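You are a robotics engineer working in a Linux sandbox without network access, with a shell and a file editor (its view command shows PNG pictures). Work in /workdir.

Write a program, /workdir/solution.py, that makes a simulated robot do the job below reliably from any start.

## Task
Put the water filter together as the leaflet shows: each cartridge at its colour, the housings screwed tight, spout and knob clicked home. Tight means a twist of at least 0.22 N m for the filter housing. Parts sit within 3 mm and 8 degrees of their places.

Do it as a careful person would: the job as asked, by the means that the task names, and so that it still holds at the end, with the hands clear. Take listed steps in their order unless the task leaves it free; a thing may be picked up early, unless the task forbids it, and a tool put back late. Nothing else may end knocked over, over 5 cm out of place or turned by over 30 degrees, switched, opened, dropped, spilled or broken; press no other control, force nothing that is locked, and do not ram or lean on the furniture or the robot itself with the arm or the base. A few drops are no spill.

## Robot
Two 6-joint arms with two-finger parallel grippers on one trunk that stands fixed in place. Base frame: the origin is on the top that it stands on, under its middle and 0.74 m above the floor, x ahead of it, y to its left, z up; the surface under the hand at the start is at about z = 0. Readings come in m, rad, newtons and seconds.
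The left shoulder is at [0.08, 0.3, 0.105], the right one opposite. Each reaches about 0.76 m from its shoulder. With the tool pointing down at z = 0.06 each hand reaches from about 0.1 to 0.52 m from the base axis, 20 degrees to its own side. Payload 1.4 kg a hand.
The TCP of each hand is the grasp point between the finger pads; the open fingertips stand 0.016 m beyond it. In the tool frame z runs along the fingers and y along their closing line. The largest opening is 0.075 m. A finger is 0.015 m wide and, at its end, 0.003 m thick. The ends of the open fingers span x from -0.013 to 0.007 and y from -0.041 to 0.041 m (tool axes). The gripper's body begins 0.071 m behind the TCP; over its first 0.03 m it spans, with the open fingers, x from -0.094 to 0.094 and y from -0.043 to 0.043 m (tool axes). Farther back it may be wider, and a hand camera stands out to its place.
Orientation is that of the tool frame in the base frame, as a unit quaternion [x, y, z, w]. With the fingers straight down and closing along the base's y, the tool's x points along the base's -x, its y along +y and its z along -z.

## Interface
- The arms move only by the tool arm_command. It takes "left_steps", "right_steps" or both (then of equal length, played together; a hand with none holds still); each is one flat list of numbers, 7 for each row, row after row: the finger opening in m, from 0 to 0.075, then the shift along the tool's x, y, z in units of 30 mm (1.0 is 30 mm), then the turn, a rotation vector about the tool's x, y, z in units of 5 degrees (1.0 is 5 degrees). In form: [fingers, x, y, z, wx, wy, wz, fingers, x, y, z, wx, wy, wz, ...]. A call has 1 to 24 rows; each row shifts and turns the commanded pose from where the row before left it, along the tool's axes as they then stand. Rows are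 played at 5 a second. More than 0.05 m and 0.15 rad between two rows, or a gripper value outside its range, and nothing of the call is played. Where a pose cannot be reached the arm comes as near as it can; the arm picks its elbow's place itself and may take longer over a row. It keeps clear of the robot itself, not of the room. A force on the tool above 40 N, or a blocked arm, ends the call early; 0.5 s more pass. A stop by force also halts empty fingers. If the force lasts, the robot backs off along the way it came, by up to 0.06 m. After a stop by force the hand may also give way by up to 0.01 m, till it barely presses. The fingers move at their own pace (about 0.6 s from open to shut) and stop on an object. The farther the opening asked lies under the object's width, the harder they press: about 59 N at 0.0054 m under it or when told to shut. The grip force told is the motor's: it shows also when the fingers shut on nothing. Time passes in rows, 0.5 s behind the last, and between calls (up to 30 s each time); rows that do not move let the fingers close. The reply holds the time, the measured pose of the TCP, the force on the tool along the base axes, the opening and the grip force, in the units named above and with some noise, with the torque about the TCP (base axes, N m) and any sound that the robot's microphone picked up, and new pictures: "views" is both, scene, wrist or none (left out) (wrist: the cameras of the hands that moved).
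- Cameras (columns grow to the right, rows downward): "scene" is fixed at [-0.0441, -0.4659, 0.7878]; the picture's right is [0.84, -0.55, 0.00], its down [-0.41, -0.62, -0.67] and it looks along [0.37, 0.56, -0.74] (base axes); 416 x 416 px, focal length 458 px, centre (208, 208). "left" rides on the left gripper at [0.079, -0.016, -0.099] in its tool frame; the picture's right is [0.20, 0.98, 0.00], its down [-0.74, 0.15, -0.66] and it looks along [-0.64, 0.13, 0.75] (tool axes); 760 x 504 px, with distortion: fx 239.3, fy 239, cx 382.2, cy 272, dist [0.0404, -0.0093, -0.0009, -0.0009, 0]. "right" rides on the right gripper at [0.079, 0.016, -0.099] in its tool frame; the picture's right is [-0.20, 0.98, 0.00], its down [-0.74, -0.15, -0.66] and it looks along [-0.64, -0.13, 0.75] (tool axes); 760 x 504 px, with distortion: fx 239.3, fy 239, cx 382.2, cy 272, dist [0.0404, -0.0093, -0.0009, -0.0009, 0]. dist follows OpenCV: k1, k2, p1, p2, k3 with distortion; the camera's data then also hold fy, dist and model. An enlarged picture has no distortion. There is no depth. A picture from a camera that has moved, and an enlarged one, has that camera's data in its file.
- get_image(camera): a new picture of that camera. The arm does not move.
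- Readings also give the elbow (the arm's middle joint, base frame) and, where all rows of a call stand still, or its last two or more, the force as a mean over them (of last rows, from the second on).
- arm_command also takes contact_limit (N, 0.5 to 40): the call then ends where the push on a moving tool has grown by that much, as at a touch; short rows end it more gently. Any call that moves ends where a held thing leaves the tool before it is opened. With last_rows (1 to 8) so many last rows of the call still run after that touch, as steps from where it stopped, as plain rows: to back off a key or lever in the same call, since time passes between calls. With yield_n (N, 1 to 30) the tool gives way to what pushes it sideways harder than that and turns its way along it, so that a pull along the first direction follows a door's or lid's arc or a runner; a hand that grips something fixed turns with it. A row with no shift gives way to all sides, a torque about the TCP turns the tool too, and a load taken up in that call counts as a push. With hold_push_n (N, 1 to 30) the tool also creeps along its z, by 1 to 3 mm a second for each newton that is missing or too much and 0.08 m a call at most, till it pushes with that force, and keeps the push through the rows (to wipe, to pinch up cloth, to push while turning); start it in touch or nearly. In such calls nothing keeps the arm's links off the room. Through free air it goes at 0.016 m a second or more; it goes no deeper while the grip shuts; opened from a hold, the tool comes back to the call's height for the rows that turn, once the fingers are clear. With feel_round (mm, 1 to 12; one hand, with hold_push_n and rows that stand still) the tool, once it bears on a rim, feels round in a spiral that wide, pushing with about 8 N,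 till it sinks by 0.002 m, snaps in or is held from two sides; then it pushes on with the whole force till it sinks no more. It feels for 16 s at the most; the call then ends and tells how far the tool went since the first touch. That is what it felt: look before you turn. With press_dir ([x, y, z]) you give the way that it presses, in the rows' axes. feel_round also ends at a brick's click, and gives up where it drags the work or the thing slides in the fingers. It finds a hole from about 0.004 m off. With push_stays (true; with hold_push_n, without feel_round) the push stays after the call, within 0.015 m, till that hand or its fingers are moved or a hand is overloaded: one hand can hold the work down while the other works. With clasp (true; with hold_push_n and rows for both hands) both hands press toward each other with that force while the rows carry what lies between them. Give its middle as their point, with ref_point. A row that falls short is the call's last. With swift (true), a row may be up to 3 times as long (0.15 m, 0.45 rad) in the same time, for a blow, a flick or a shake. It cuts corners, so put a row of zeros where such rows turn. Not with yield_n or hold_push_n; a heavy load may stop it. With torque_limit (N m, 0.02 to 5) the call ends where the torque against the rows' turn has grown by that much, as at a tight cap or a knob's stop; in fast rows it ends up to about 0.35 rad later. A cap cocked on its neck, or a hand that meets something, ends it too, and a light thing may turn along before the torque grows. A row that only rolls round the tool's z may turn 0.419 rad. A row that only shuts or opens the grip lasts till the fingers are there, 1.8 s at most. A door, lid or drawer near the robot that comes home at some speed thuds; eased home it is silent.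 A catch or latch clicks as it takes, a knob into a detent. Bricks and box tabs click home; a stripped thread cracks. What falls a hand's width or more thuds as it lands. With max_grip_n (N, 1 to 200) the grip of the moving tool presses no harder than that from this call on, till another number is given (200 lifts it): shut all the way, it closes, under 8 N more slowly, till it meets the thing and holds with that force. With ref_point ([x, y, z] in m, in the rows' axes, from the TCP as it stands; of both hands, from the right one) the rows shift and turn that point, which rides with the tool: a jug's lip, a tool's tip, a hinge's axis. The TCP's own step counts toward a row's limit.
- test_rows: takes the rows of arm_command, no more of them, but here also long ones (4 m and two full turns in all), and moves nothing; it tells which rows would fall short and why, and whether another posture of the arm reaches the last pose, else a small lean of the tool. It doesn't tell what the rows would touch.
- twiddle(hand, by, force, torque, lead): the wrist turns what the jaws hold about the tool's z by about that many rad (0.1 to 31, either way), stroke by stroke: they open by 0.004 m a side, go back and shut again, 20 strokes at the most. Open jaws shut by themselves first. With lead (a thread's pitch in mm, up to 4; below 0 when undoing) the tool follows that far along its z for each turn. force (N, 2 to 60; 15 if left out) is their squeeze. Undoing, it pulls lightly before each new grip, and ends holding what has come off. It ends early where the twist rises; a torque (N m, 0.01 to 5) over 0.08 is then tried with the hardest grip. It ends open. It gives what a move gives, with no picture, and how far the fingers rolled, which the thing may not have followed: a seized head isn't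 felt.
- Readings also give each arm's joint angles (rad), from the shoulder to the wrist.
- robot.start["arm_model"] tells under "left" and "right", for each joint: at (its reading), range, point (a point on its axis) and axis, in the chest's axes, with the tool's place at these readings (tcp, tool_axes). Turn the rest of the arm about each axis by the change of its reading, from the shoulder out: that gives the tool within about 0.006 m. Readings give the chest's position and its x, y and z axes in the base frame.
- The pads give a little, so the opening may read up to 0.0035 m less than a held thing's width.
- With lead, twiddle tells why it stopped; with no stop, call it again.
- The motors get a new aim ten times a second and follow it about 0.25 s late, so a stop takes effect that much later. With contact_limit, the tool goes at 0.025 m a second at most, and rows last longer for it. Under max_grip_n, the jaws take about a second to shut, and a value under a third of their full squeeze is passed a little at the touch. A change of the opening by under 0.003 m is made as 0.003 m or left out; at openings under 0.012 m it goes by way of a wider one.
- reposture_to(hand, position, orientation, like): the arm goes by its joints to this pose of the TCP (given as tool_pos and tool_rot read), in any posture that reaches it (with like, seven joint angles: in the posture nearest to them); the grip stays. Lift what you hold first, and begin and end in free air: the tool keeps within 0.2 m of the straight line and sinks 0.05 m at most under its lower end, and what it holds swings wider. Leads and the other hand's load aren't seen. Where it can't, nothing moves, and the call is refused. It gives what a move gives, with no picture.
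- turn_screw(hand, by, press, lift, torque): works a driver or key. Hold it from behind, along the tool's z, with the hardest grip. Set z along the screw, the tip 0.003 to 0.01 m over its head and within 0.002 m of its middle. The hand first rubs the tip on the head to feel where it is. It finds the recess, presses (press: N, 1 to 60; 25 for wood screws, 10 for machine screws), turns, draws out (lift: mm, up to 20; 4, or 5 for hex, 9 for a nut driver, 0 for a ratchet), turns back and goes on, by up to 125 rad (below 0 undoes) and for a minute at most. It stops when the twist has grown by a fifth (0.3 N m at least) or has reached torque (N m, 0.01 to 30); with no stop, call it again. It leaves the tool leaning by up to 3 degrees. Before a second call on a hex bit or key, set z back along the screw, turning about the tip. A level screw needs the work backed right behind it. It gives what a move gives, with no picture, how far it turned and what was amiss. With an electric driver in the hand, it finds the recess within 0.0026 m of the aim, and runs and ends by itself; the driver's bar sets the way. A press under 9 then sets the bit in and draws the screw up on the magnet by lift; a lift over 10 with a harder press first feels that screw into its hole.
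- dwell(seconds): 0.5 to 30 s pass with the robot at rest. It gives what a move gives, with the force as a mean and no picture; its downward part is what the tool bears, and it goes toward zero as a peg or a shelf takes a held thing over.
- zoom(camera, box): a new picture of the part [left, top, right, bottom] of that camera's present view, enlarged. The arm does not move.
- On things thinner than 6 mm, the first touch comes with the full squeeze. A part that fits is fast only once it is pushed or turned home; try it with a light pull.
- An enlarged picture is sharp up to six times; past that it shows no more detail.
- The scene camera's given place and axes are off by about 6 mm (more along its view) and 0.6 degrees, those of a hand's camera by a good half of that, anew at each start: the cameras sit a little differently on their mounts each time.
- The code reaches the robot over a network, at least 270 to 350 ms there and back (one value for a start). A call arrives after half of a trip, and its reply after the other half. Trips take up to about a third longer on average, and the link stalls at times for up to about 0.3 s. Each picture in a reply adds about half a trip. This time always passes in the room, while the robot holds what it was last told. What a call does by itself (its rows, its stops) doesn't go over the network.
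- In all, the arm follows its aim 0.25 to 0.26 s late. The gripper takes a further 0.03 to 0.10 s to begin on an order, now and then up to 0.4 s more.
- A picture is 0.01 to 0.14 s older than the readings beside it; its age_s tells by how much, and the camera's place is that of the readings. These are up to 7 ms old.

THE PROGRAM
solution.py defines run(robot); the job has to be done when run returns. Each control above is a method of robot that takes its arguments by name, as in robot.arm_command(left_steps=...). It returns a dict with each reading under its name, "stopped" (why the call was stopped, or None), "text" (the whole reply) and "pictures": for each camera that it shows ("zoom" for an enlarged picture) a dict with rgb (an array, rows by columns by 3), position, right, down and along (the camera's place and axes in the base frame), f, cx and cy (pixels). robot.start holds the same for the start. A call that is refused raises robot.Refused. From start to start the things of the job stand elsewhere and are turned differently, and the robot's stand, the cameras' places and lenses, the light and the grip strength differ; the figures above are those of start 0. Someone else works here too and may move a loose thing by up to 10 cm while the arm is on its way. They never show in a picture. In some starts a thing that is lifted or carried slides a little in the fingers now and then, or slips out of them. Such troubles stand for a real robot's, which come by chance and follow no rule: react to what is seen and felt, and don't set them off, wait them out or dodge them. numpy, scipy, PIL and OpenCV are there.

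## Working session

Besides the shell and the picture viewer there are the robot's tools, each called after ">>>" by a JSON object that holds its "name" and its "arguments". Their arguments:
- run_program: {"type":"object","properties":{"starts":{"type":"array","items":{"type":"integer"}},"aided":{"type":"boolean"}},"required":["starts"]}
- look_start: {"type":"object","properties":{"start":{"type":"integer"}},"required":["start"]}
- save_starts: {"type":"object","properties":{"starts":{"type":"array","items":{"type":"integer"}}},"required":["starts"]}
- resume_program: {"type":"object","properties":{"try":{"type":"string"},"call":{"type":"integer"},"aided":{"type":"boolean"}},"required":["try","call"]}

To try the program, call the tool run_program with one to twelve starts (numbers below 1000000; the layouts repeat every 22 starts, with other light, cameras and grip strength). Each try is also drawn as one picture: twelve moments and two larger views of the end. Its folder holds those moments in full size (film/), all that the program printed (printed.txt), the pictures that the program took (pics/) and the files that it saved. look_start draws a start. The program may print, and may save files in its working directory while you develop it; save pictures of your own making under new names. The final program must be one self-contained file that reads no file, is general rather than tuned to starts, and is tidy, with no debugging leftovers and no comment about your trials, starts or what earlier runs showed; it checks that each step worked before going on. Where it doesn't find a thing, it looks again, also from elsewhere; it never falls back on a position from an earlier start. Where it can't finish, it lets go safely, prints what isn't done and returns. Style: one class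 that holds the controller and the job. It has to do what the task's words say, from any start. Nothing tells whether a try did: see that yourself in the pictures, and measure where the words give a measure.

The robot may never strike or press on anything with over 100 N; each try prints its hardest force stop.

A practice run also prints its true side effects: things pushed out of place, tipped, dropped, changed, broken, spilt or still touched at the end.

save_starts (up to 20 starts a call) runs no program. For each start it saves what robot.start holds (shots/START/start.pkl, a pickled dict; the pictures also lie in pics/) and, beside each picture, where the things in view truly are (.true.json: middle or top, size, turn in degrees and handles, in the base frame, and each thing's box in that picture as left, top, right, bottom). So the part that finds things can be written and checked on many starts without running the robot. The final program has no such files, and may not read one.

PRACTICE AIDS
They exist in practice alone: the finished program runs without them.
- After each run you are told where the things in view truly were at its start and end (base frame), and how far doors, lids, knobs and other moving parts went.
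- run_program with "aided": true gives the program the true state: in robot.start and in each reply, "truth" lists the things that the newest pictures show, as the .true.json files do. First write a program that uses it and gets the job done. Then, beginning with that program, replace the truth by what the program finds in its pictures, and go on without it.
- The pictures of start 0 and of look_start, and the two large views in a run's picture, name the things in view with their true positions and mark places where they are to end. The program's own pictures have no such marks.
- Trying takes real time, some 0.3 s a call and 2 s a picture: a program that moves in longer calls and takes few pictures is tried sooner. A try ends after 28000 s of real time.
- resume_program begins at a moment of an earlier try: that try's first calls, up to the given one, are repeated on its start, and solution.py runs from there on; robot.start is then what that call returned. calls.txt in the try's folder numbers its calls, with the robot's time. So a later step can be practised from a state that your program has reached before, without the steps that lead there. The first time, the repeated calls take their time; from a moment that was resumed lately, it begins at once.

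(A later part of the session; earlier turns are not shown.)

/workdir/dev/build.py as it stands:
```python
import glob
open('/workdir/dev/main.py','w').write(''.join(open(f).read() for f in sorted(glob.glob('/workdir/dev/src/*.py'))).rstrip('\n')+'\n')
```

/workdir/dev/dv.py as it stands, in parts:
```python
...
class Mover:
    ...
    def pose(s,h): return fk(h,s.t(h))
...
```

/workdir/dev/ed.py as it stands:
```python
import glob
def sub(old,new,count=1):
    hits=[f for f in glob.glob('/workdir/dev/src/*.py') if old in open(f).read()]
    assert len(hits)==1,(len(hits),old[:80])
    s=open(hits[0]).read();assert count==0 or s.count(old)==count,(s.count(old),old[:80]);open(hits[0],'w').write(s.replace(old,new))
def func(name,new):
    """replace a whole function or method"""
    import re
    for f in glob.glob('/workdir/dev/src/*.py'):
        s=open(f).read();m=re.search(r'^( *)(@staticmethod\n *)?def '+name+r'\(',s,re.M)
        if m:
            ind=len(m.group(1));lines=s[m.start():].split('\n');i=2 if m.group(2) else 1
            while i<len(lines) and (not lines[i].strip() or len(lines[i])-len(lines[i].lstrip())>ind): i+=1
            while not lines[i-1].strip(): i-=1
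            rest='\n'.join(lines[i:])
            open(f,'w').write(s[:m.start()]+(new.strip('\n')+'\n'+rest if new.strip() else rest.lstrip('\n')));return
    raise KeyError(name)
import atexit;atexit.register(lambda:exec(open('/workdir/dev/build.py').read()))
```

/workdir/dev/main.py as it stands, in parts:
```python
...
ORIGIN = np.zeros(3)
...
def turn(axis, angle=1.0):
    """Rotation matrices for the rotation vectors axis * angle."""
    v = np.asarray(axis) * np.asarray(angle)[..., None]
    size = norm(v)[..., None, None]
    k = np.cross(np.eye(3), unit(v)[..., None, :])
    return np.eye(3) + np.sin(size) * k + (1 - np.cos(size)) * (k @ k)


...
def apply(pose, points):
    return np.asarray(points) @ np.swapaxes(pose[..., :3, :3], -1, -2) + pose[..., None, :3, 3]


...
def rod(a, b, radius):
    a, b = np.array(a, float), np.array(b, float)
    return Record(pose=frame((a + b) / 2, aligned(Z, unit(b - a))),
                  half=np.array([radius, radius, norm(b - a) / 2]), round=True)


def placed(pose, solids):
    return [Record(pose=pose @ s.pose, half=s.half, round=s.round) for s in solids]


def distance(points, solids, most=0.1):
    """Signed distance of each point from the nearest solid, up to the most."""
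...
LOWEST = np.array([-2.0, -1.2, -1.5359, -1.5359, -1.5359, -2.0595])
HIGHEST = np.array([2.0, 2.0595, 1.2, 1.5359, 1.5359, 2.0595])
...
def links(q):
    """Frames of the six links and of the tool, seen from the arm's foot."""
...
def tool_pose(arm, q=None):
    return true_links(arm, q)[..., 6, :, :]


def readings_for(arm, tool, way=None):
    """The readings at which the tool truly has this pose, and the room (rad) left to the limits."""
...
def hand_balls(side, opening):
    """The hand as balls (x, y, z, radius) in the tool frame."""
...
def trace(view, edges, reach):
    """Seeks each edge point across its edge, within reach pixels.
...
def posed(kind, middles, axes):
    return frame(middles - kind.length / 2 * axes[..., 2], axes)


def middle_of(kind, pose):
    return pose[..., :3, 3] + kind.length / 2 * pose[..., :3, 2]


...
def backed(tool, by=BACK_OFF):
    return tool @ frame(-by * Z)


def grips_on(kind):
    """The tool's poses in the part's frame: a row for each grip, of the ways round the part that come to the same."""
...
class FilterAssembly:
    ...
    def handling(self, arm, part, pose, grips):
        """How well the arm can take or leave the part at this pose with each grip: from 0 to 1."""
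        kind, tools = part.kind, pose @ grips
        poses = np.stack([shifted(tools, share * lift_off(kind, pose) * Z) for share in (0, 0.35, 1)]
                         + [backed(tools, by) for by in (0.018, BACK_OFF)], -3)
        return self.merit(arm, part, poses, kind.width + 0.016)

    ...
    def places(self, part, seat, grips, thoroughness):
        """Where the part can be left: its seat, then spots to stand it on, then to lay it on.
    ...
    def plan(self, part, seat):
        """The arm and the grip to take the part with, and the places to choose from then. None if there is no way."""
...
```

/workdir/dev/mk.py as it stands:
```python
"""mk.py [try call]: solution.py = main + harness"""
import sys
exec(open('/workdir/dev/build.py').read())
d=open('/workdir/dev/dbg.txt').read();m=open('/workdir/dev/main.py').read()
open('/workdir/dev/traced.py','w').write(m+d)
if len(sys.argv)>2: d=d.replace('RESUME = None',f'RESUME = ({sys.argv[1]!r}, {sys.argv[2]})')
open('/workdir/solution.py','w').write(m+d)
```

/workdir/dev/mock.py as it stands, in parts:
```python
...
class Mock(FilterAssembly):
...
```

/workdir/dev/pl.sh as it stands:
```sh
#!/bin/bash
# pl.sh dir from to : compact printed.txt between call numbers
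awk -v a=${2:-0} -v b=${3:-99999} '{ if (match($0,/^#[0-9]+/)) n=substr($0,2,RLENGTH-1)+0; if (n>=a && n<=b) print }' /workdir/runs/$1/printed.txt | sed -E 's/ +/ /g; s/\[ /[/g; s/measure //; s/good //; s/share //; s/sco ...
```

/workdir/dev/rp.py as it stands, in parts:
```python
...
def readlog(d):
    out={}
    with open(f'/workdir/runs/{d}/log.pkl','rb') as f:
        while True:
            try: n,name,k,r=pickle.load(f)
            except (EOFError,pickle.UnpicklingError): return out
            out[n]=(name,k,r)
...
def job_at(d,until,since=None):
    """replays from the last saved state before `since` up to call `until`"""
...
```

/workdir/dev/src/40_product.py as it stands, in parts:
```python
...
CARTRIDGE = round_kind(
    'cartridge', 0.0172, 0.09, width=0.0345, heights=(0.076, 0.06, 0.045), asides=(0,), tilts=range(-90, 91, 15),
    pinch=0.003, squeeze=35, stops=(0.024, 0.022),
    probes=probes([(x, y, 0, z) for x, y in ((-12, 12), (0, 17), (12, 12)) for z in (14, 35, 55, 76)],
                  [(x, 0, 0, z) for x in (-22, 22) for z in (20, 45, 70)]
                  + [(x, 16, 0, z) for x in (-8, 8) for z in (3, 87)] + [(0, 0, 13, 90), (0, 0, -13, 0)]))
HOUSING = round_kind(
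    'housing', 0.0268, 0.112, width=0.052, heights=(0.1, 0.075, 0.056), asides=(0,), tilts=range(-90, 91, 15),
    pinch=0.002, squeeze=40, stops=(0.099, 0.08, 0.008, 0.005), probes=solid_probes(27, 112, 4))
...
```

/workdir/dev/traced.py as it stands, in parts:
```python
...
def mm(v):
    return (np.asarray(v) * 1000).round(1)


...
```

>>> {"name": "look_start", "arguments": {"start": 1}}

```text
time: 0.0
left_tool_pos: [0.3964, 0.2954, 0.1206]
left_tool_rot: [0.0, 1.0, -0.004, -0.003]
left_force: [-0.1, -0.4, 0.5]
left_ft_torque: [0.01, -0.03, -0.01]
left_opening: 0.0749
left_finger_force: 0.2
left_joint angles: [0.009, 0.431, 0.0, 1.316, 1.401, 1.562, 0.009]
left_elbow: [0.1899, 0.2991, 0.3451]
right_tool_pos: [0.3962, -0.2957, 0.1239]
right_tool_rot: [0.0, 1.0, 0.003, -0.01]
right_force: [0.3, -0.1, -0.1]
right_ft_torque: [0.02, 0.01, -0.03]
right_opening: 0.0749
right_finger_force: 0.1
right_joint angles: [0.009, 0.443, 0.0, 1.288, 1.428, 1.564, 0.009]
right_elbow: [0.193, -0.2989, 0.3429]
chest position: [0.0, 0.0001, 0.1049]
chest axes: [[1.0, 0.0, 0.0], [0.0, 1.0, 0.0], [0.0, 0.0, 1.0]]
pictures: runs/032_start1/pics/000_scene.png, runs/032_start1/pics/000_right.png, runs/032_start1/pics/000_left.png
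```

View /workdir/runs/032_start1/pics/000_scene.png

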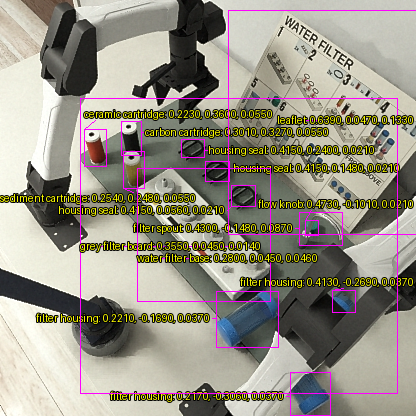

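```bash
cd /workdir/dev; cat > m2.py <<'EOF'
from mock import *
j=Mock(1,101)
h=[p for p in j.parts if p.kind is HOUSING];print([ (mm(p.pose[:3,3]),p.pose[:3,2]) for p in h])
part=[p for p in h if p.pose[1,3]<-.3][0]
j.parts=[p for p in j.parts if p.kind is not HOUSING or p is part]
G=grips_on(HOUSING);m=middle_of(HOUSING,part.pose)
for a in np.arange(0,360,30):
    part.pose=posed(HOUSING,m,turn(Z,math.radians(a))@turn(Y,math.pi/2))
    t=j.handling(j.arms[1],part,part.pose,G).max(-1)
    tl=np.degrees(np.arctan2(-G[:,0,2,0],-G[:,0,2,2])).round()
    pl=j.plan(part,j.steps[8].seat)
    print(a,sorted(set(tl[t>0].tolist())),None if pl is None else len(pl[2]))
EOF
python m2.py
```

```text
[(array([-114.6, -207.5,   36.8]), array([ 0.9933, -0.1154,  0.    ])), (array([ -37.1, -301.4,   36.8]), array([-0.4632, -0.8862,  0.    ])), (array([  91.5, -351.6,   36.8]), array([0.7404, 0.6722, 0.    ]))]
0 [75.0, 90.0] 9
30 [75.0, 90.0] 9
60 [-90.0, 60.0, 75.0, 90.0] 1
90 [-90.0, -75.0, 60.0, 75.0, 90.0] 1
120 [-90.0, -75.0, -60.0, -45.0, 60.0, 75.0, 90.0] 1
150 [-90.0, -75.0, -60.0, -45.0] 9
180 [-90.0] 25
210 [-90.0, -75.0, -60.0, -45.0] 9
240 [-90.0, -75.0, -60.0, -45.0, 45.0, 60.0, 75.0, 90.0] 1
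270 [-90.0, -75.0, 45.0, 60.0, 75.0, 90.0] 1
300 [-90.0, 60.0, 75.0, 90.0] 1
330 [60.0, 75.0, 90.0] 9
```

```bash
cd /workdir/dev; cat > m2.py <<'EOF'
from mock import *
j=Mock(1,101)
h=[p for p in j.parts if p.kind is HOUSING]
part=[p for p in h if p.pose[1,3]<-.3 and p.pose[0,3]>0][0]
for p,st in zip([p for p in h if p is not part],j.steps[6:8]): p.pose=st.home
for st in j.steps[3:6]: [p for p in j.parts if p.kind is CARTRIDGE and p.colour==st.colour][0].pose=st.home
G=grips_on(HOUSING);tl=np.degrees(np.arctan2(-G[:,0,2,0],-G[:,0,2,2])).round();print(tl,mm(G[:,0,2,3]))
print(j.plan(part,j.steps[8].seat) is None)
print(j.handling(j.arms[1],part,part.pose,G).max(-1).round(2))
for p in j.places(part,j.steps[8].seat,G,2)[:14]: print(mm(p.pose[:3,3]),p.pose[:3,2].round(),round(p.value,3),[sorted(set(tl[m>0].astype(int).tolist())) for m in p.merits])
EOF
python m2.py
```

```text
[-90. -75. -60. -45. -30. -15.   0.  15.  30.  45.  60.  75.  90. -90. -75. -60. -45. -30. -15.   0.  15.  30.  45.  60.  75.  90. -90. -75. -60. -45. -30.   0.  15.
  45.  60.  75.  90.] [ 99.   99.6 100.1 100.7 101.2 101.7 102.  102.2 102.2 102.1 101.9 101.5 101.   74.   74.6  75.1  75.7  76.2  76.7  77.   77.2  77.2  77.1  76.9  76.5  76.   55.   55.6
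  56.1  56.7  57.2  58.   58.2  58.1  57.9  57.5  57. ]
True
[0. 0. 0. 0. 0. 0. 0. 0. 0. 0. 0. 0. 0. 0. 0. 0. 0. 0. 0. 0. 0. 0. 0. 0. 0. 0. 0. 0. 0. 0. 0. 0. 0. 0. 0. 0. 0.]
[  0. -44.  59.] [0. 0. 1.] 1.0 [[-60, -45, -30, 30, 45, 60, 75, 90], [-60, -45, -30, 30, 45, 60, 75, 90]]
[-132.  -42.    0.] [0. 0. 1.] 0.699 [[-15, 0, 15, 30, 45, 60], [-45, -30, -15, 0, 15, 30, 45, 60, 75]]
[-144. -102.    0.] [0. 0. 1.] 0.699 [[-30, -15, 0, 15, 30, 45, 60, 75], [-45, -30, -15, 0, 15, 30, 45, 60]]
[-144.   18.    0.] [0. 0. 1.] 0.699 [[-15, 0, 15, 30, 45, 60], [-15, 0, 15, 30, 45, 60, 75]]
[-180.   54.    0.] [0. 0. 1.] 0.698 [[-30, -15, 0, 15, 30, 45, 60], [-15, 0, 15, 30, 45, 60, 75]]
[ 72. 318.  10.] [0. 0. 1.] 0.699 [[-75, -60, -45, -30, -15, 0, 15, 30, 45, 60, 75], []]
[  60. -450.    0.] [0. 0. 1.] 0.698 [[], [-75, -60, -45, -30, -15, 0, 15, 30, 45, 60, 75]]
[ 36. 414.   0.] [0. 0. 1.] 0.699 [[-75, -60, -45, -30, -15, 0, 15, 30, 45, 60, 75], []]
[  48. -246.   10.] [0. 0. 1.] 0.698 [[-45, 45, 60, 75], [-75, -60, -45, -30, -15, 0, 15, 30, 45, 60, 75]]
[-212.    42.    26.8] [1. 0. 0.] 0.233 [[-90, 90], [90]]
[-156.   -14.    26.8] [0. 1. 0.] 0.286 [[-90, -75, -60], [90]]
[-100.    42.    26.8] [-1.  0.  0.] 0.252 [[-90, -75, -60], [-90, -75, -60]]
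[-156.    98.    26.8] [-0. -1.  0.] 0.34 [[75, 90], [-90, -75, -60, -45]]
[-212.  -138.    26.8] [1. 0. 0.] 0.264 [[-90, -75, 75, 90], [-90, -75, 75, 90]]
```

```bash
cd /workdir/dev; cat > e.py <<'EOF'
from ed import *
sub("heights=(0.1, 0.075, 0.056)","heights=(0.1, 0.075, 0.056, 0.025)")
EOF
python e.py; python mock.py 1 1 3 | uniq; python mk.py
```

```text
Setback: no housing can be taken.
Not fitted: blue housing, teal knob, chrome spout.
1 17s sim 599 calls 230 looks 54 seL0 seL10 seL10 caL15 caL15 caL15 ho_R75 [l12x120] ho_R45 [l18x120]
The filter is put together.
3 28s sim 976 calls 375 looks 82 seL0 seL10 seL10 caL15 caL15 caL15 ho_R75 > hoL30 [l25x105] ho_R-60 > ho_R60 > hoL30 [l18x105] hoR30 [l25x120] knR-15 spR40
```

>>> {"name": "run_program", "arguments": {"starts": [1,3,4,6], "aided": true}}

```text
start 1: the program ran to its end; ended at 1327 s after 533 calls; force stops 0; side effects: none; picture: runs/033_start1/film.png
truly, at the start (base frame, m): housing seal middle [0.415, 0.24, 0.021], turned -90.0 degrees; sediment cartridge middle [0.254, 0.248, 0.055], turned 47.0 degrees; housing seal middle [0.415, 0.148, 0.021], turned -90.0 degrees; carbon cartridge middle [0.301, 0.327, 0.055], turned -11.0 degrees; housing seal middle [0.415, 0.056, 0.021], turned -90.0 degrees; ceramic cartridge middle [0.223, 0.36, 0.055], turned 135.0 degrees; filter housing middle [0.221, -0.169, 0.037], turned 86.0 degrees; filter housing middle [0.217, -0.306, 0.037], turned 172.0 degrees; filter housing middle [0.413, -0.269, 0.037], turned 91.0 degrees; filter spout middle [0.43, -0.148, 0.087], turned -90.0 degrees; flow knob middle [0.473, -0.101, 0.021], turned 45.0 degrees; grey filter board middle [0.355, 0.045, 0.014], turned -90.0 degrees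; water filter base middle [0.28, 0.045, 0.046], turned -90.0 degrees; leaflet middle [0.639, 0.047, 0.133], turned -92.0 degrees
truly, at the end (base frame, m): housing seal middle [0.281, 0.001, 0.048], turned -59.0 degrees; sediment cartridge middle [0.279, 0.165, 0.107], turned 32.0 degrees; housing seal middle [0.28, 0.164, 0.048], turned -33.0 degrees; carbon cartridge middle [0.279, 0.083, 0.107], turned -62.0 degrees; housing seal middle [0.28, 0.083, 0.048], turned -44.0 degrees; ceramic cartridge middle [0.28, 0.002, 0.107], turned 29.0 degrees; filter housing middle [0.221, -0.169, 0.037], turned 86.0 degrees; filter housing middle [0.217, -0.306, 0.037], turned 172.0 degrees; filter housing middle [0.413, -0.269, 0.037], turned 91.0 degrees; filter spout middle [0.43, -0.149, 0.087], turned -90.0 degrees; flow knob middle [0.473, -0.101, 0.021], turned 45.0 degrees
77 score 0.01/0.01  [-0.3 38.4 62.9] ax [  -2.   12. 1000.] moved [-0.4  0.9  1.4] ERR [0.6 0.9 0.9] tilt 0.7/0
#500 1244s   look r 140 0.95 
        measure red cartridge n1 good 63 share 0.84 score 0.72/0.97  [  0.6 -44.2  63.7] ax [  17.   -9. 1000.] moved [ 1.4 -0.5  2.1] ERR [ 1.4 -1.5  1.6] tilt 1.1/0
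#502 1249s   look r 137 0.93 
        measure red cartridge n1 good 64 share 0.86 score 0.88/1.00  [ -0.9 -43.5  64.2] ax [  -6.    0. 1000.] moved [-1.2  0.5  2.7] ERR [-1.2 -0.5  2.2] tilt 0.4/0
#504 1254s   look r 181 0.91 
        measure red cartridge n1 good 82 share 0.95 score 1.00/1.00  [ -0.6 -43.7  61.7] ax [  -1.   -7. 1000.] moved [-0.6 -0.   0.2] ERR [-0.6 -1.  -0.3] tilt 0.4/0
#504 1254s === step 3 yellow cartridge try 13
#505 1254s === step 4 black cartridge try 13
#506 1254s === step 5 red cartridge try 13
#507 1254s === step 6 blue housing try 23
#508 1254s take blue housing [  -3.2 -218.6   36.5] ax [-996.   88.  -22.] right tilt 60 at [-1.2  0.  76.9]
#511 1267s   look r 124 0.84 
        measure blue housing n1 good 73 share 0.89 score 0.68/1.00  [  -3.2 -218.7   36.8] ax [-996.   88.  -24.] moved [-0.  -0.   0.1] ERR [ 0.   0.3 -1.6] tilt 91.4/90
Setback: the fingers met something on their way to the housing.
#515 1274s === recover
#520 1292s   look l 115 0.97 
        measure yellow cartridge n1 good 49 share 0.79 score 0.36/0.85  [ -0.6 120.3  62.2] ax [   1.    3. 1000.] moved [-0.5  0.5  0.7] ERR [0.5 0.5 0.2] tilt 0.2/0
#522 1296s   look l 195 0.92 
        measure black cartridge n1 good 59 share 0.76 score -0.03/0.03 UNSOUND [-0.2 38.3 62.5] ax [  -4.   10. 1000.] moved [-0.4  0.8  1. ] ERR [0.6 0.8 0.5] tilt 0.6/0
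#524 1303s   look l 139 0.94 
        measure black cartridge n1 good 79 share 0.93 score 0.63/0.63  [-0.2 38.  60.6] ax [   1.   -0. 1000.] moved [-0.1 -0.  -0.9] ERR [ 0.9 -0.  -1.4] tilt 0.1/0
#527 1314s   look r 143 0.88 
        measure red cartridge n1 good 70 share 0.89 score 0.88/1.00  [ -0.3 -44.4  64.5] ax [  -1.   -9. 1000.] moved [-0.4 -0.8  3. ] ERR [-0.4 -1.8  2.5] tilt 0.5/0
#529 1319s   look r 95 0.85 
        measure red cartridge n1 good 81 share 0.96 score 1.00/1.00  [ -0.4 -43.2  61.4] ax [  -1.    2. 1000.] moved [-0.5  0.9 -0.1] ERR [-0.5 -0.1 -0.6] tilt 0.1/0
#529 1319s === step 3 yellow cartridge try 14
#530 1319s === step 4 black cartridge try 14
#531 1319s === step 5 red cartridge try 14
Not fitted: blue housing, blue housing, blue housing, teal knob, chrome spout.
#533 1327s end; cpu 184

start 3: the program ran to its end; ended at 1696 s after 754 calls; force stops 0; side effects: none; picture: runs/033_start3/film.png
truly, at the start (base frame, m): housing seal middle [0.415, 0.29, 0.021], turned -90.0 degrees; sediment cartridge middle [0.221, 0.319, 0.055], turned 154.0 degrees; housing seal middle [0.415, 0.198, 0.021], turned -90.0 degrees; carbon cartridge middle [0.377, 0.379, 0.055], turned -114.0 degrees; housing seal middle [0.415, 0.106, 0.021], turned -90.0 degrees; ceramic cartridge middle [0.23, 0.434, 0.055], turned 65.0 degrees; filter housing middle [0.201, -0.132, 0.037], turned 108.0 degrees; filter housing middle [0.225, -0.266, 0.037], turned -131.0 degrees; filter housing middle [0.357, -0.173, 0.037], turned 130.0 degrees; filter spout middle [0.43, -0.098, 0.087], turned -90.0 degrees; flow knob middle [0.451, -0.024, 0.021], turned -132.0 degrees; grey filter board middle [0.355, 0.095, 0.014], turned -90.0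 degrees; water filter base middle [0.28, 0.095, 0.046], turned -90.0 degrees; leaflet middle [0.638, 0.079, 0.133], turned -90.0 degrees
truly, at the end (base frame, m): housing seal middle [0.279, 0.051, 0.048], turned -53.0 degrees; sediment cartridge middle [0.28, 0.214, 0.107], turned 79.0 degrees; housing seal middle [0.279, 0.214, 0.048], turned -42.0 degrees; carbon cartridge middle [0.279, 0.132, 0.107], turned -174.0 degrees; housing seal middle [0.28, 0.133, 0.048], turned -50.0 degrees; ceramic cartridge middle [0.279, 0.05, 0.107], turned -10.0 degrees; filter housing middle [0.28, 0.214, 0.106], turned 114.0 degrees; filter housing middle [0.28, 0.132, 0.106], turned -163.0 degrees; filter housing middle [0.279, 0.05, 0.106], turned 33.0 degrees; filter spout middle [0.298, -0.073, 0.125], turned -91.0 degrees; flow knob middle [0.253, -0.02, 0.06], turned 31.0 degrees
 press 7 [ -25.3 -114.2   50. ] ax [  -6.    2. 1000.] [0.7, 0.8, 9.1] 
#713 1603s   press 12 [ -25.5 -114.    49.2] ax [  -8.    2. 1000.] [0.8, 0.0, 14.9] 
      #714  heard: snap
#714 1604s   press 16 [ -25.1 -113.6   47.8] ax [  -8.    0. 1000.] [1.5, 1.2, 19.2] CLICK
#715 1606s   press 19 [ -25.6 -114.3   47. ] ax [  -8.    2. 1000.] [1.7, 0.0, 22.6] CLICK
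#719 1612s   look r 71 0.76 
        measure teal knob n1 good 36 share 0.88 score 1.00/1.00  [ -26.4 -114.2   48. ] ax [  -3.    4. 1000.] moved [-0.4 -0.1 -1. ] ERR [ 0.6 -0.1 -1. ] tilt 0.3/0
#719 1612s === step 9 teal knob try 2
#720 1612s === step 10 chrome spout try 1
#721 1612s take chrome spout [ 149.7 -158.7   12.2] ax [ -5. -71. 997.] right tilt 40 at [  0.5  -0.  112.2]
#724 1628s   look r 97 0.86 
        measure chrome spout n1 good 76 share 0.73 score 0.73/0.60  [ 149.5 -159.2   11.1] ax [  4. -74. 997.] moved [ 0.5 -0.7 -1.1] ERR [-0.2 -1.   0.7] tilt 4.3/4
#729 1640s   shut 7.8 54.5
#731 1642s   look r 96 0.9 
        inspect H0 [42, 38, 32] share 0.74 of 69 [ 148.8 -160.4   37.3] ax [  7. -65. 998.] moved [0.  0.8 0.3] ERR [ 0.6 -0.5  0.2] tilt 3.8/4
#733 1650s   look r 126 0.89 
        inspect H0 [65, 56, 54] share 0.88 of 69 [  18.2 -140.7   75. ] ax [   3.   10. 1000.] moved [-0.1  0.5 -0.4] ERR [2.8 1.1 1.3] tilt 0.6/1
#737 1659s   lower 22.0 [  19.2 -137.8   67.2] ax [   2.    3. 1000.]
#738 1659s   look r 123 0.9 
        inspect H0 [77, 69, 57] share 0.96 of 70 [  19.4 -137.8   67.3] ax [  -0.    6. 1000.] moved [ 0.   0.4 -0.2] ERR [2.7 1.7 1.5] tilt 0.4/0
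#740 1665s   lower 20.0 [  19.7 -137.6   65.6] ax [  -1.    2. 1000.]
#742 1668s   press 2.5 [  20.7 -138.5   47.2] ax [   2.    4. 1000.] [0.7, 1.1, 4.4] 
#743 1670s   press 7 [  20.6 -139.5   46.2] ax [   1.    8. 1000.] [2.0, 0.3, 11.2] 
#744 1671s   press 12 [  20.6 -140.6   44.6] ax [  -2.   12. 1000.] [0.6, 0.9, 15.3] 
#745 1673s   press 16 [  19.1 -141.8   43.2] ax [  -1.   14. 1000.] [0.5, -0.8, 19.2] 
      #746  heard: snap
#746 1674s   press 19 [  18.7 -144.1   37.7] ax [   9.   23. 1000.] [-0.9, 1.7, 20.5] CLICK
#747 1676s   press 22 [  18.1 -142.7   36.7] ax [   6.   20. 1000.] [0.8, 0.4, 26.1] CLICK
#751 1683s   look r 149 0.89 
        measure chrome spout n1 good 86 share 0.83 score 0.83/0.60  [  20.  -137.8   47.4] ax [   0.   -2. 1000.] moved [0.  0.1 1.4] ERR [1.5 0.1 1.4] tilt 0.1/0
#751 1683s === step 10 chrome spout try 2
      no route (0.02, 0.5)
The filter is put together.
#754 1696s end; cpu 202

start 4: the program ran to its end; ended at 1744 s after 732 calls; force stops 0; side effects: none; picture: runs/033_start4/film.png
truly, at the start (base frame, m): housing seal middle [0.415, 0.34, 0.021], turned -90.0 degrees; housing seal middle [0.415, 0.248, 0.021], turned -90.0 degrees; carbon cartridge middle [0.33, 0.42, 0.055], turned -90.0 degrees; housing seal middle [0.415, 0.156, 0.021], turned -90.0 degrees; ceramic cartridge middle [0.217, 0.462, 0.055], turned -168.0 degrees; filter housing middle [0.245, -0.08, 0.066], turned -90.0 degrees; filter housing middle [0.251, -0.206, 0.037], turned -173.0 degrees; filter housing middle [0.303, -0.102, 0.037], turned 175.0 degrees; filter spout middle [0.43, -0.048, 0.087], turned -90.0 degrees; flow knob middle [0.38, 0.074, 0.021], turned -29.0 degrees; grey filter board middle [0.355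, 0.145, 0.014], turned -90.0 degrees; water filter base middle [0.28, 0.145, 0.046], turned -90.0 degrees; leaflet middle [0.644, 0.106, 0.133], turned -87.0 degrees
truly, at the end (base frame, m): housing seal middle [0.279, 0.102, 0.048], turned 117.0 degrees; sediment cartridge middle [0.279, 0.266, 0.107], turned 30.0 degrees; housing seal middle [0.28, 0.265, 0.048], turned -18.0 degrees; carbon cartridge middle [0.279, 0.184, 0.107], turned -150.0 degrees; ceramic cartridge middle [0.279, 0.102, 0.107], turned 99.0 degrees; filter housing middle [0.279, 0.265, 0.106], turned -38.0 degrees; filter housing middle [0.28, 0.101, 0.106], turned -139.0 degrees; filter housing middle [0.279, 0.183, 0.106], turned 76.0 degrees; filter spout middle [0.3, -0.022, 0.125], turned -89.0 degrees; flow knob middle [0.254, 0.031, 0.06], turned -44.0 degrees
4 1645s   press 12 [ -26.1 -114.    48.3] ax [   4.    0. 1000.] [0.8, -0.9, 14.4] 
      #685  heard: snap
#685 1646s   press 16 [ -26.4 -114.2   47. ] ax [   6.    1. 1000.] [2.2, -0.3, 18.4] CLICK
#686 1648s   press 19 [ -26.8 -114.3   46.6] ax [   3.    3. 1000.] [0.8, 0.7, 21.6] CLICK
#690 1654s   look l 79 0.93 
        measure teal knob n1 good 39 share 0.93 score 1.00/1.00  [ -26.3 -114.2   47.8] ax [   4.    4. 1000.] moved [-0.3 -0.2 -1.2] ERR [-1.3 -0.2 -1.2] tilt 0.3/0
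#690 1654s === step 9 teal knob try 2
#691 1654s === step 10 chrome spout try 1
#692 1654s take chrome spout [ 150.4 -158.8   12. ] ax [ -6. -77. 997.] right tilt 40 at [  0.5  -0.  112.2]
#697 1673s   look r 106 0.93 
        measure chrome spout n1 good 67 share 0.65 score 0.65/0.60  [ 150.1 -160.3   11.3] ax [ -4. -68. 998.] moved [-0.2 -0.7 -0.6] ERR [-2.5 -0.5  1.2] tilt 3.9/4
#705 1688s   shut 7.8 49.5
#707 1691s   look r 94 0.91 
        inspect H0 [38, 35, 33] share 0.74 of 68 [ 150.3 -160.1   40.7] ax [  3. -65. 998.] moved [0.1 0.2 0.8] ERR [-0.5 -1.1  0.7] tilt 3.7/3
#709 1698s   look r 132 0.97 
        inspect H0 [63, 53, 50] share 0.88 of 68 [  19.8 -140.9   76.2] ax [  -5.   14. 1000.] moved [-0.1  0.   0. ] ERR [-0.6 -0.8  1.6] tilt 0.9/1
#713 1706s   lower 22.0 [  19.6 -138.4   68.6] ax [   2.    0. 1000.]
#714 1706s   look r 132 0.97 
        inspect H0 [65, 57, 49] share 0.90 of 68 [  19.6 -139.    68.8] ax [   2.    1. 1000.] moved [-0.  -0.3  0.2] ERR [-1.2 -1.   1.8] tilt 0.1/0
#717 1712s   lower 20.0 [  19.7 -137.2   66.1] ax [   5.   -3. 1000.]
#719 1716s   press 2.5 [  20.5 -139.3   47.9] ax [   4.    3. 1000.] [0.2, -0.2, 4.6] 
#720 1717s   press 7 [  20.4 -140.5   46.7] ax [   2.    7. 1000.] [1.3, 0.2, 10.6] 
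#721 1719s   press 12 [  20.  -141.4   45.5] ax [   4.    9. 1000.] [0.7, 0.2, 15.5] 
#722 1720s   press 16 [  18.1 -142.6   44. ] ax [   8.   15. 1000.] [-0.4, 0.3, 18.9] 
#723 1722s   press 19 [  16.  -144.3   40.5] ax [  15.   21. 1000.] [0.7, -0.7, 22.0] 
      #724  heard: snap
#724 1723s   press 22 [  15.5 -144.6   36.6] ax [  16.   24. 1000.] [0.8, -1.2, 23.8] CLICK
#725 1725s   press 25 [  15.8 -144.2   35.5] ax [  15.   19. 1000.] [0.9, 0.0, 28.4] CLICK
#729 1732s   look r 148 0.98 
        measure chrome spout n1 good 75 share 0.72 score 0.72/0.60  [  20.1 -137.9   47.6] ax [   0.    5. 1000.] moved [0.1 0.4 1.6] ERR [-0.4  0.5  1.8] tilt 0.3/0
#729 1732s === step 10 chrome spout try 2
The filter is put together.
#732 1744s end; cpu 224

start 6: the program ran to its end; ended at 1580 s after 739 calls; force stops 0; side effects: none; picture: runs/033_start6/film.png
truly, at the start (base frame, m): housing seal middle [0.415, 0.24, 0.021], turned -90.0 degrees; sediment cartridge middle [0.216, 0.265, 0.055], turned -149.0 degrees; housing seal middle [0.415, 0.148, 0.021], turned -90.0 degrees; carbon cartridge middle [0.353, 0.317, 0.055], turned -36.0 degrees; housing seal middle [0.415, 0.056, 0.021], turned -90.0 degrees; ceramic cartridge middle [0.278, 0.394, 0.055], turned -120.0 degrees; filter housing middle [0.245, -0.18, 0.066], turned -90.0 degrees; filter housing middle [0.236, -0.31, 0.037], turned 157.0 degrees; filter housing middle [0.363, -0.29, 0.037], turned -57.0 degrees; filter spout middle [0.43, -0.149, 0.087], turned -90.0 degrees; flow knob middle [0.414, -0.009, 0.021], turned -177.0 degrees; grey filter board middle [0.355, 0.045, 0.014], turned -90.0 degrees; water filter base middle [0.28, 0.045, 0.046], turned -90.0 degrees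; leaflet middle [0.643, 0.042, 0.133], turned -89.0 degrees
truly, at the end (base frame, m): housing seal middle [0.279, 0.002, 0.048], turned -64.0 degrees; sediment cartridge middle [0.28, 0.166, 0.107], turned 165.0 degrees; housing seal middle [0.279, 0.166, 0.048], turned -30.0 degrees; carbon cartridge middle [0.28, 0.085, 0.107], turned -81.0 degrees; housing seal middle [0.279, 0.085, 0.048], turned -46.0 degrees; ceramic cartridge middle [0.28, 0.003, 0.107], turned 165.0 degrees; filter housing middle [0.28, 0.166, 0.106], turned -69.0 degrees; filter housing middle [0.28, 0.002, 0.106], turned -154.0 degrees; filter housing middle [0.28, 0.084, 0.106], turned -50.0 degrees; filter spout middle [0.297, -0.121, 0.125], turned -95.0 degrees; flow knob middle [0.253, -0.068, 0.06], turned -162.0 degrees
 4.1] 
#696 1491s   press 7 [ -25.2 -115.    48.4] ax [   3.   11. 1000.] [-0.2, -0.9, 10.6] 
#697 1493s   press 12 [ -25.3 -115.2   48. ] ax [   1.   12. 1000.] [-1.2, -0.5, 14.2] 
      #698  heard: snap
#698 1494s   press 16 [ -24.6 -115.7   46.7] ax [   1.   17. 1000.] [0.8, 0.4, 18.7] CLICK
#699 1495s   press 19 [ -25.2 -116.5   45.7] ax [   3.   20. 1000.] [0.6, -0.3, 21.3] CLICK
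#703 1501s   look r 79 0.92 
        measure teal knob n1 good 41 share 0.98 score 1.00/1.00  [ -26.4 -114.1   48.3] ax [  -2.    1. 1000.] moved [-0.4 -0.1 -0.7] ERR [ 0.6 -0.1 -0.7] tilt 0.1/0
#703 1501s === step 9 teal knob try 3
#704 1501s === step 10 chrome spout try 1
#705 1501s take chrome spout [ 150.5 -159.5   12.6] ax [-14. -66. 998.] right tilt 40 at [  0.5  -0.  112.2]
#709 1520s   look r 97 0.92 
        measure chrome spout n1 good 77 share 0.71 score 0.71/0.60  [ 149.6 -160.    10.8] ax [  7. -88. 996.] moved [ 0.6 -2.2 -1.9] ERR [ 3.4 -0.6 -0. ] tilt 5.1/4
#717 1535s   shut 7.7 58.2
#719 1537s   look r 106 0.91 
        inspect H0 [51, 46, 40] share 0.76 of 68 [ 150.4 -159.7   37.5] ax [ 13. -67. 998.] moved [0.2 1.  0.8] ERR [3.  0.3 0.3] tilt 3.9/4
#721 1544s   look r 137 0.96 
        inspect H0 [65, 58, 45] share 0.91 of 68 [  21.7 -139.2   77. ] ax [  -6.   10. 1000.] moved [ 0.   0.9 -0.4] ERR [3.7 2.5 2.3] tilt 0.7/0
#722 1547s   lower 22.0 [  20.6 -139.2   67.6] ax [   0.    0. 1000.]
#723 1547s   look r 139 0.97 
        inspect H0 [64, 55, 54] share 0.87 of 69 [  19.8 -137.5   67.3] ax [  -1.    1. 1000.] moved [ 0.2  0.7 -0.5] ERR [4.  3.5 1.3] tilt 0.1/0
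#725 1552s   lower 20.0 [  19.1 -136.9   66. ] ax [  -1.    0. 1000.]
#727 1556s   press 2.5 [  20.3 -136.8   48.2] ax [   3.   -2. 1000.] [1.0, 1.4, 4.7] 
#728 1557s   press 7 [  20.8 -137.9   47. ] ax [   2.    4. 1000.] [-0.1, 0.7, 9.3] 
#729 1558s   press 12 [  21.3 -139.2   45.7] ax [   1.   10. 1000.] [0.9, 1.1, 14.1] 
#730 1560s   press 16 [  20.4 -140.5   43.9] ax [   5.   14. 1000.] [0.5, 1.3, 18.7] 
      #731  heard: snap
#731 1561s   press 19 [  18.2 -141.3   39.4] ax [  15.   20. 1000.] [0.6, 0.4, 21.2] CLICK
#732 1563s   press 22 [  19.  -140.4   38.5] ax [  10.   16. 1000.] [0.7, -0.7, 26.7] CLICK
#736 1570s   look r 155 0.98 
        measure chrome spout n1 good 87 share 0.81 score 0.81/0.60  [  20.  -137.8   47.5] ax [  -2.    6. 1000.] moved [-0.1  0.6  1.5] ERR [0.7 0.7 1.6] tilt 0.3/0
#736 1570s === step 10 chrome spout try 2
The filter is put together.
#739 1580s end; cpu 175
```

```bash
cd /workdir/dev; cat > sb.sh <<'EOF'
#!/bin/bash
# summary of odd events in runs
for d in "$@"; do f=/workdir/runs/$d/trace.txt; [ -f $f ] || f=/workdir/runs/$d/printed.txt; echo "== $d"; grep -E -B0 "Setback|TRUTH|LOST|no route|leant|thud|crack|left the tool|force on|inspect H[123]|Not fitted|put together|Error" $f | sed -E 's/ +/ /g; s/\[ /[/g' | cut -c1-170 | uniq -c | head -${N:-30}; done
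EOF
chmod +x sb.sh; ./sb.sh 033_start{1,3,4,6}; ./pl.sh 033_start1 225 275
```

```text
== 033_start1
      1  inspect H1 [1, 63, 56] share 0.97 of 59 [19.6 281.9 24.9] ax [2. 0. 1000.] moved [0.1 0.4 -14.3] ERR [0.7 -0.1 -1.1] tilt 0.1/0
      1 --
      1 Setback: the fingers met something on their way to the housing.
      1 --
      1 Setback: the fingers met something on their way to the housing.
      1 --
      1 Setback: the fingers met something on their way to the housing.
      1 --
      1 Setback: the fingers met something on their way to the housing.
      1 --
      1 Setback: the fingers met something on their way to the housing.
      1 --
      1 Setback: the fingers met something on their way to the housing.
      1 --
      1 Setback: the fingers met something on their way to the housing.
      1 --
      1 Setback: the fingers met something on their way to the housing.
      1 --
      1 Setback: the fingers met something on their way to the housing.
      1 --
      1 Setback: the fingers met something on their way to the housing.
      1 --
      1 Setback: the fingers met something on their way to the housing.
      1 --
      1 Setback: the fingers met something on their way to the housing.
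      1 --
      1 Not fitted: blue housing, blue housing, blue housing, teal knob, chrome spout.
== 033_start3
      1  no route (0.02, 0.5)
      1 The filter is put together.
== 033_start4
      1 #142 367s LOST red cartridge [-63.9 314.4 10. ] ax [-0. -0. 1000.]
      1 Setback: something has been moved.
      1 --
      1 #150 395s LOST yellow cartridge [-104.4 292.7 17.2] ax [-1000. -7. 0.]
      1 Setback: something has been moved.
      1 --
      1 The filter is put together.
== 033_start6
      1  #484 stopped in row 17 (left hand): the held thing left the tool; the commanded pose is now the measured one stopped in row 17 (left hand): the held thing left the tool;
      1 --
      1 The filter is put together.
#228 510s lower 22.0 [0.7 -44.3 83. ] ax [-3. 0. 1000.]
#230 514s press 2.5 [-1.1 -43.4 61.6] ax [2. -2. 1000.] [1.3, -2.9, 6.1] 
#234 519s look l 110 0.91 
 red cartridge n1 79 0.94 1.00/1.00 [-0.1 -43.5 60.9] ax [-2. 4. 1000.] moved [-0.2 0.7 -0.6] ERR [-0.2 -0.3 -1.1] tilt 0.3/0
#234 519s === step 5 red cartridge try 2
#235 519s === step 6 blue housing try 1
#236 519s take blue housing [-1.6 -219.1 36.8] ax [-996. 87. -0.] right tilt 60 at [-1.2 0. 76.9]
#241 541s look r 136 0.88 
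 blue housing n1 68 0.83 0.68/1.00 [-2.9 -218.5 35. ] ax [-996. 84. 2.] moved [-1.3 0.4 -1.7] ERR [0.3 0.2 -1.9] tilt 89.9/90
Setback: the fingers met something on their way to the housing.
#245 548s === recover
#250 566s look l 149 0.97 
 yellow cartridge n1 53 0.83 0.33/0.96 [-0.7 120.4 63. ] ax [-4. 6. 1000.] moved [-0.9 0.6 1.5] ERR [0.1 0.6 1. ] tilt 0.4/0
#252 571s look l 134 0.84 
 black cartridge n1 59 0.80 0.04/0.17 [-0.6 38.5 63. ] ax [-9. 10. 1000.] moved [-1. 1. 1.5] ERR [-0. 1. 1.] tilt 0.8/0
#255 582s look r 197 0.92 
 red cartridge n1 52 0.79 0.75/0.91 [-0.3 -44. 66.1] ax [-4. -9. 1000.] moved [-0.5 -0.5 4.5] ERR [-0.5 -1.5 4. ] tilt 0.6/0
#257 587s look r 85 0.83 
 red cartridge n1 80 0.95 1.00/1.00 [-0.4 -43.2 61.3] ax [-1. 2. 1000.] moved [-0.4 0.9 -0.2] ERR [-0.4 -0.1 -0.7] tilt 0.1/0
#257 587s === step 3 yellow cartridge try 3
#258 587s === step 4 black cartridge try 3
#259 587s === step 5 red cartridge try 3
#260 587s === step 6 blue housing try 3
#261 587s take blue housing [-2.9 -218.5 35. ] ax [-996. 84. 2.] right tilt 60 at [-1.2 0. 76.9]
#264 601s look r 126 0.86 
 blue housing n1 74 0.90 0.68/1.00 [-3.2 -218.7 36.5] ax [-996. 88. -14.] moved [-0.3 0.1 0.6] ERR [0. 0.3 -1.3] tilt 90.8/90
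Setback: the fingers met something on their way to the housing.
#268 608s === recover
#273 627s look l 100 0.95 
 yellow cartridge n1 54 0.84 0.67/0.80 [-0.7 120.6 63.1] ax [2. 6. 1000.] moved [-0.7 0.9 1.6] ERR [0.3 0.9 1.1] tilt 0.3/0
#275 631s look l 185 0.88 
 black cartridge n1 69 0.86 0.17/0.17 [-0.5 38.3 62. ] ax [-6. 7. 1000.] moved [-0.8 0.7 0.5] ERR [0.2 0.7 -0. ] tilt 0.5/0
```

```bash
cd /workdir/dev; cat raw.py; python - <<'EOF'
from rp import *
log=readlog('033_start1')
for n in range(241,247):
    nm,k,r=log[n]
    if nm=='arm_command': print(n,len(k.get('right_steps',[]))//7,r['right_tool_pos'],r['right_force'],r['right_ft_torque'],r['right_opening'],r['right_joint angles'],r['text'][:0])
EOF
python raw.py 033_start1:241 033_start1:255; grep -c take ../runs/033_start1/printed.txt; grep "take blue" ../runs/033_start1/printed.txt | cut -c1-140
```

```text
"""raw.py dir:n ... : raw pictures"""
from rp import *
ims=[];logs={}
for x in sys.argv[1:]:
    d,n=x.split(':');logs.setdefault(d,None);logs[d]=logs[d] or readlog(d);n=int(n)
    while not logs[d][n][2]['pictures']: n-=1
    r=decoded(logs[d][n][2]);im=list(r['pictures'].values())[0]['rgb'].copy();cv2.putText(im,f'{d}:{n}',(5,20),0,.7,(255,0,0),2);ims.append(im)
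mont(ims,2)
242 5 [0.191, -0.1618, 0.0602] [-0.5, -0.2, 0.7] [-0.04, 0.03, -0.05] 0.068 [1.494, -0.428, 0.0, 2.592, 0.979, 2.084, -1.599] 
244 7 [0.191, -0.162, 0.06] [-1.7, -0.5, 1.2] [-0.03, 0.01, -0.02] 0.068 [1.494, -0.426, 0.0, 2.594, 0.979, 2.084, -1.599] 
246 6 [0.1819, -0.1619, 0.0825] [0.3, -0.4, -1.5] [0.02, 0.01, 0.01] 0.068 [1.559, -0.459, 0.0, 2.519, 1.115, 2.086, -1.545] 
18
#236 519s take blue housing [  -1.6 -219.1   36.8] ax [-996.   87.   -0.] right tilt 60 at [-1.2  0.  76.9]
#261 587s take blue housing [  -2.9 -218.5   35. ] ax [-996.   84.    2.] right tilt 60 at [-1.2  0.  76.9]
#282 644s take blue housing [  -3.2 -218.7   36.5] ax [-996.   88.  -14.] right tilt 60 at [-1.2  0.  76.9]
#306 711s take blue housing [  -3.3 -218.6   36.7] ax [-996.   87.  -19.] right tilt 60 at [-1.2  0.  76.9]
#333 783s take blue housing [  -3.3 -218.7   36.8] ax [-996.   90.  -21.] right tilt 60 at [-1.2  0.  76.9]
#356 843s take blue housing [  -3.3 -218.6   36.8] ax [-996.   87.  -22.] right tilt 60 at [-1.2  0.  76.9]
#384 921s take blue housing [  -3.3 -218.7   36.7] ax [-996.   87.  -20.] right tilt 60 at [-1.2  0.  76.9]
#407 983s take blue housing [  -3.1 -218.6   36.6] ax [-996.   87.  -20.] right tilt 60 at [-1.2  0.  76.9]
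#437 1062s take blue housing [  -3.2 -218.7   36.6] ax [-996.   89.  -20.] right tilt 60 at [-1.2  0.  76.9]
#460 1124s take blue housing [  -3.1 -218.6   36.7] ax [-996.   87.  -21.] right tilt 60 at [-1.2  0.  76.9]
#483 1188s take blue housing [  -3.2 -218.7   36.7] ax [-996.   90.  -22.] right tilt 60 at [-1.2  0.  76.9]
#508 1254s take blue housing [  -3.2 -218.6   36.5] ax [-996.   88.  -22.] right tilt 60 at [-1.2  0.  76.9]
```

View /workdir/pics/m.png

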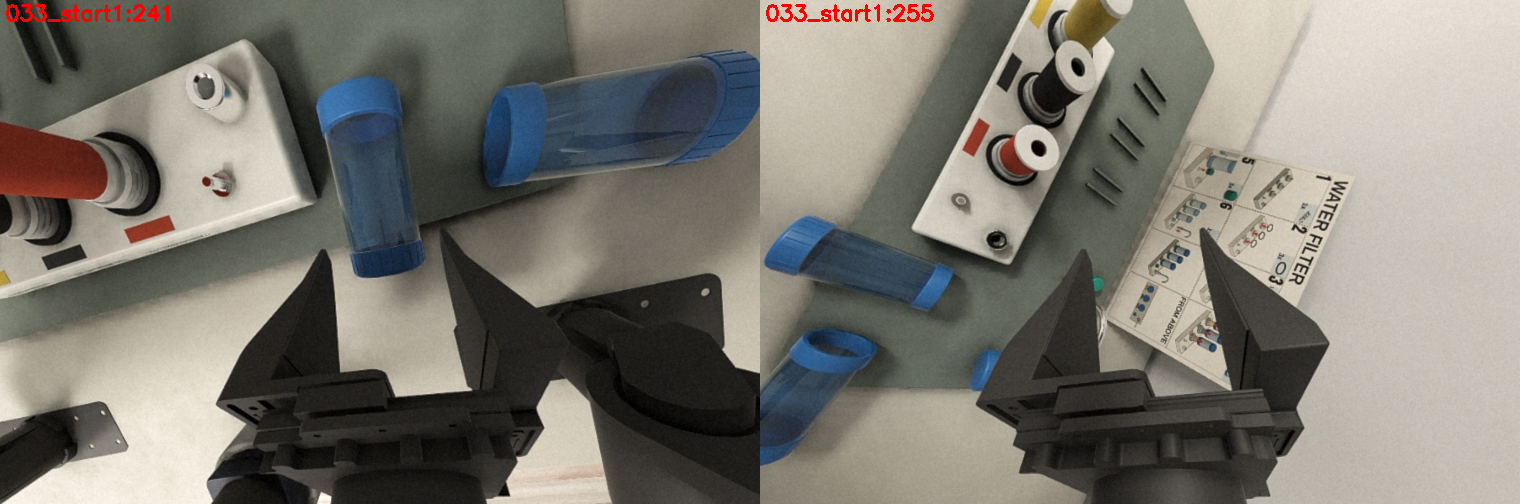

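```bash
cd /workdir/dev; python - <<'EOF'
from rp import *
log=readlog('033_start1')
for n in range(240,246):
    nm,k,r=log[n];print(n,nm,[l for l in r['text'].split('\n') if not l.startswith(('left','chest','time'))][:14] if n in(243,244) else '')
j=job_at('033_start1',245,235)
a=j.arms[1];print(a.q,a.aim,LOWEST,HIGHEST)
p=[p for p in j.parts if p.kind is HOUSING and abs(p.pose[1,3]+.2185)<.01][0]
print(mm(tool_pose(a)[:3,3]),tool_pose(a)[:3,2],mm(a.way_out[:3,3]),mm(backed(a.way_out,-.05)[:3,3]))
print(readings_for(a,np.array([a.way_out,backed(a.way_out,-.028),backed(a.way_out,-.05)])))
EOF
```

```text
240 arm_command 
241 get_image 
242 arm_command 
243 dwell ['right_tool_pos: [0.1909, -0.162, 0.06]', 'right_tool_rot: [0.967, -0.023, 0.253, 0.015]', 'right_force: [0.3, -0.1, 1.9]', 'right_mean force: [-0.65, -0.16, 1.25]', 'right_ft_torque: [-0.01, 0.11, -0.02]', 'right_opening: 0.068', 'right_finger_force: 0.0', 'right_joint angles: [1.494, -0.426, 0.0, 2.592, 0.979, 2.084, -1.599]', 'right_elbow: [0.0531, -0.389, 0.3447]']
244 arm_command ['right_tool_pos: [0.191, -0.162, 0.06]', 'right_tool_rot: [0.967, -0.023, 0.253, 0.015]', 'right_force: [-1.7, -0.5, 1.2]', 'right_ft_torque: [-0.03, 0.01, -0.02]', 'right_opening: 0.068', 'right_finger_force: 0.1', 'right_joint angles: [1.494, -0.426, 0.0, 2.594, 0.979, 2.084, -1.599]', 'right_elbow: [0.0531, -0.389, 0.3447]', "right hand out of reach, approached as far as the arm can: row 1 (row 1: the arm would meet the robot's body; short by 0.008 m and 0.017 rad)", "right joints allow a turn about the tool's z of: [0.0, -0.349]"]
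245 dwell 
#235 0s === step 6 blue housing try 1
#236 0s take blue housing [  -1.6 -219.1   36.8] ax [-996.   87.   -0.] right tilt 60 at [-1.2  0.  76.9]
#241 541s   look r 136 0.88 
        measure blue housing n1 good 68 share 0.83 score 0.68/1.00  [  -2.9 -218.5   35. ] ax [-996.   84.    2.] moved [-1.3  0.4 -1.7] ERR [ 0.3  0.2 -1.9] tilt 89.9/90
Setback: the fingers met something on their way to the housing.
#245 548s === recover
[ 1.493  -0.425   1.023   0.9779 -0.5126 -1.5996] [ 1.493  -0.425   1.023   0.9779 -0.5126 -1.5996] [-2.     -1.2    -1.5359 -1.5359 -1.5359 -2.0595] [2.     2.0595 1.2    1.5359 1.5359 2.0595]
[ -93.7 -211.7   56.9] [ 0.4959 -0.0476 -0.8671] [-104.3 -210.    79.7] [ -79.5 -212.1   36.3]
(array([[ 1.5622, -0.4482,  0.9405,  1.1177, -0.5116, -1.5248],
       [ 1.4723, -0.4292,  1.0324,  0.9535, -0.5133, -1.6267],
       [ 1.4016, -0.3975,  1.099 ,  0.8136, -0.5113, -1.7066]]), array([0.2595, 0.1676, 0.101 ]))
```

```bash
cd /workdir/dev; head -c 1500 coll.py; echo; head -c 600 coll1.txt; echo; python - <<'EOF'
from rp import *
q=np.array([ 1.493,-0.425,1.023,0.9779,-0.5126,-1.5996]);F=links(q);B=hand_balls(-1,.068);P=apply(F[6],B[:,:3])
for nm,S in (('upper',placed(F[1],[rod(ORIGIN,.28*Z,.045)])),('foot',[rod(ORIGIN,.16*Z,.05)]),('fore',placed(F[2],[rod((0,0,.05),(.245,0,.06),.045)]))):
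    d=distance(P,S,1)-B[:,3];i=d.argmin();print(nm,mm(d[i]),mm(B[i]),mm(P[i]))
EOF
grep -l "robot's body" ../runs/*/printed.txt; grep -h "robot's body" ../runs/033_start1/printed.txt | head -3
```

```text
"""coll.py dirs: gathers single-view fits with truth into fits/<dir>.pkl"""
from rp import *
import io,contextlib
os.makedirs('fits',exist_ok=True)
for d in sys.argv[1:]:
    log=readlog(d);ns=sorted(int(re.findall(r'state(\d+)',f)[0]) for f in glob.glob(f'/workdir/runs/{d}/state*.pkl'))+[max(log)];data=[];seen=set()
    for a,b in zip(ns,ns[1:]):
        with contextlib.redirect_stdout(io.StringIO()):
            try: j=job_at(d,b,a)
            except Exception as e: print(e,file=sys.stderr);continue
        for f in j.fits:
            if len(f.views)==1 and hasattr(f.views[0],'tool') and f.n not in seen and f.n>a:
                T=log[f.n][2].get('truth',[]);B=[t for t in T if t['name']=='water filter base']
                if B: b0=frame(np.array(B[0]['centre'])*[1,1,0],turn(Z,math.radians(B[0]['yaw']+90)))
                k=f.part.kind;T=[t for t in T if TRUE_NAMES[k.name] in t['name'] and (k is not HOUSING or 'seal' not in t['name'])]
                if not T: continue
                P=apply(inverse(b0),np.array([t['centre'] for t in T]));i=np.argmin(norm(P-middle_of(k,f.fit.pose)));seen.add(f.n)
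                v=Record(**{x:y for x,y in vars(f.views[0]).items() if x!='arm'});v.image=v.image.astype(np.float16)
                data.append(Record(d=d,n=f.n,kind=k.name,colour=f.part.colour,view=v,old=f.old,pose=f.fit.pose,args=f.args,true=P[i],t=T[i],held=f.args[0] is f.views[0].tool,hiding=f.hiding))
    pickle.dump(data,open(f'fits/{d}.pkl','wb'));print(d,len(data))


upper 41.1 [-54.8  63.  -70.    0. ] [45.8 80.  95.2]
foot 32.1 [-96.  63. -70.   0.] [ 9.9 81.5 75. ]
fore 34.1 [ -44.    0. -135.   34.] [ 26.7 145.3 155.9]
../runs/005_start1/printed.txt
../runs/005_start7/printed.txt
```

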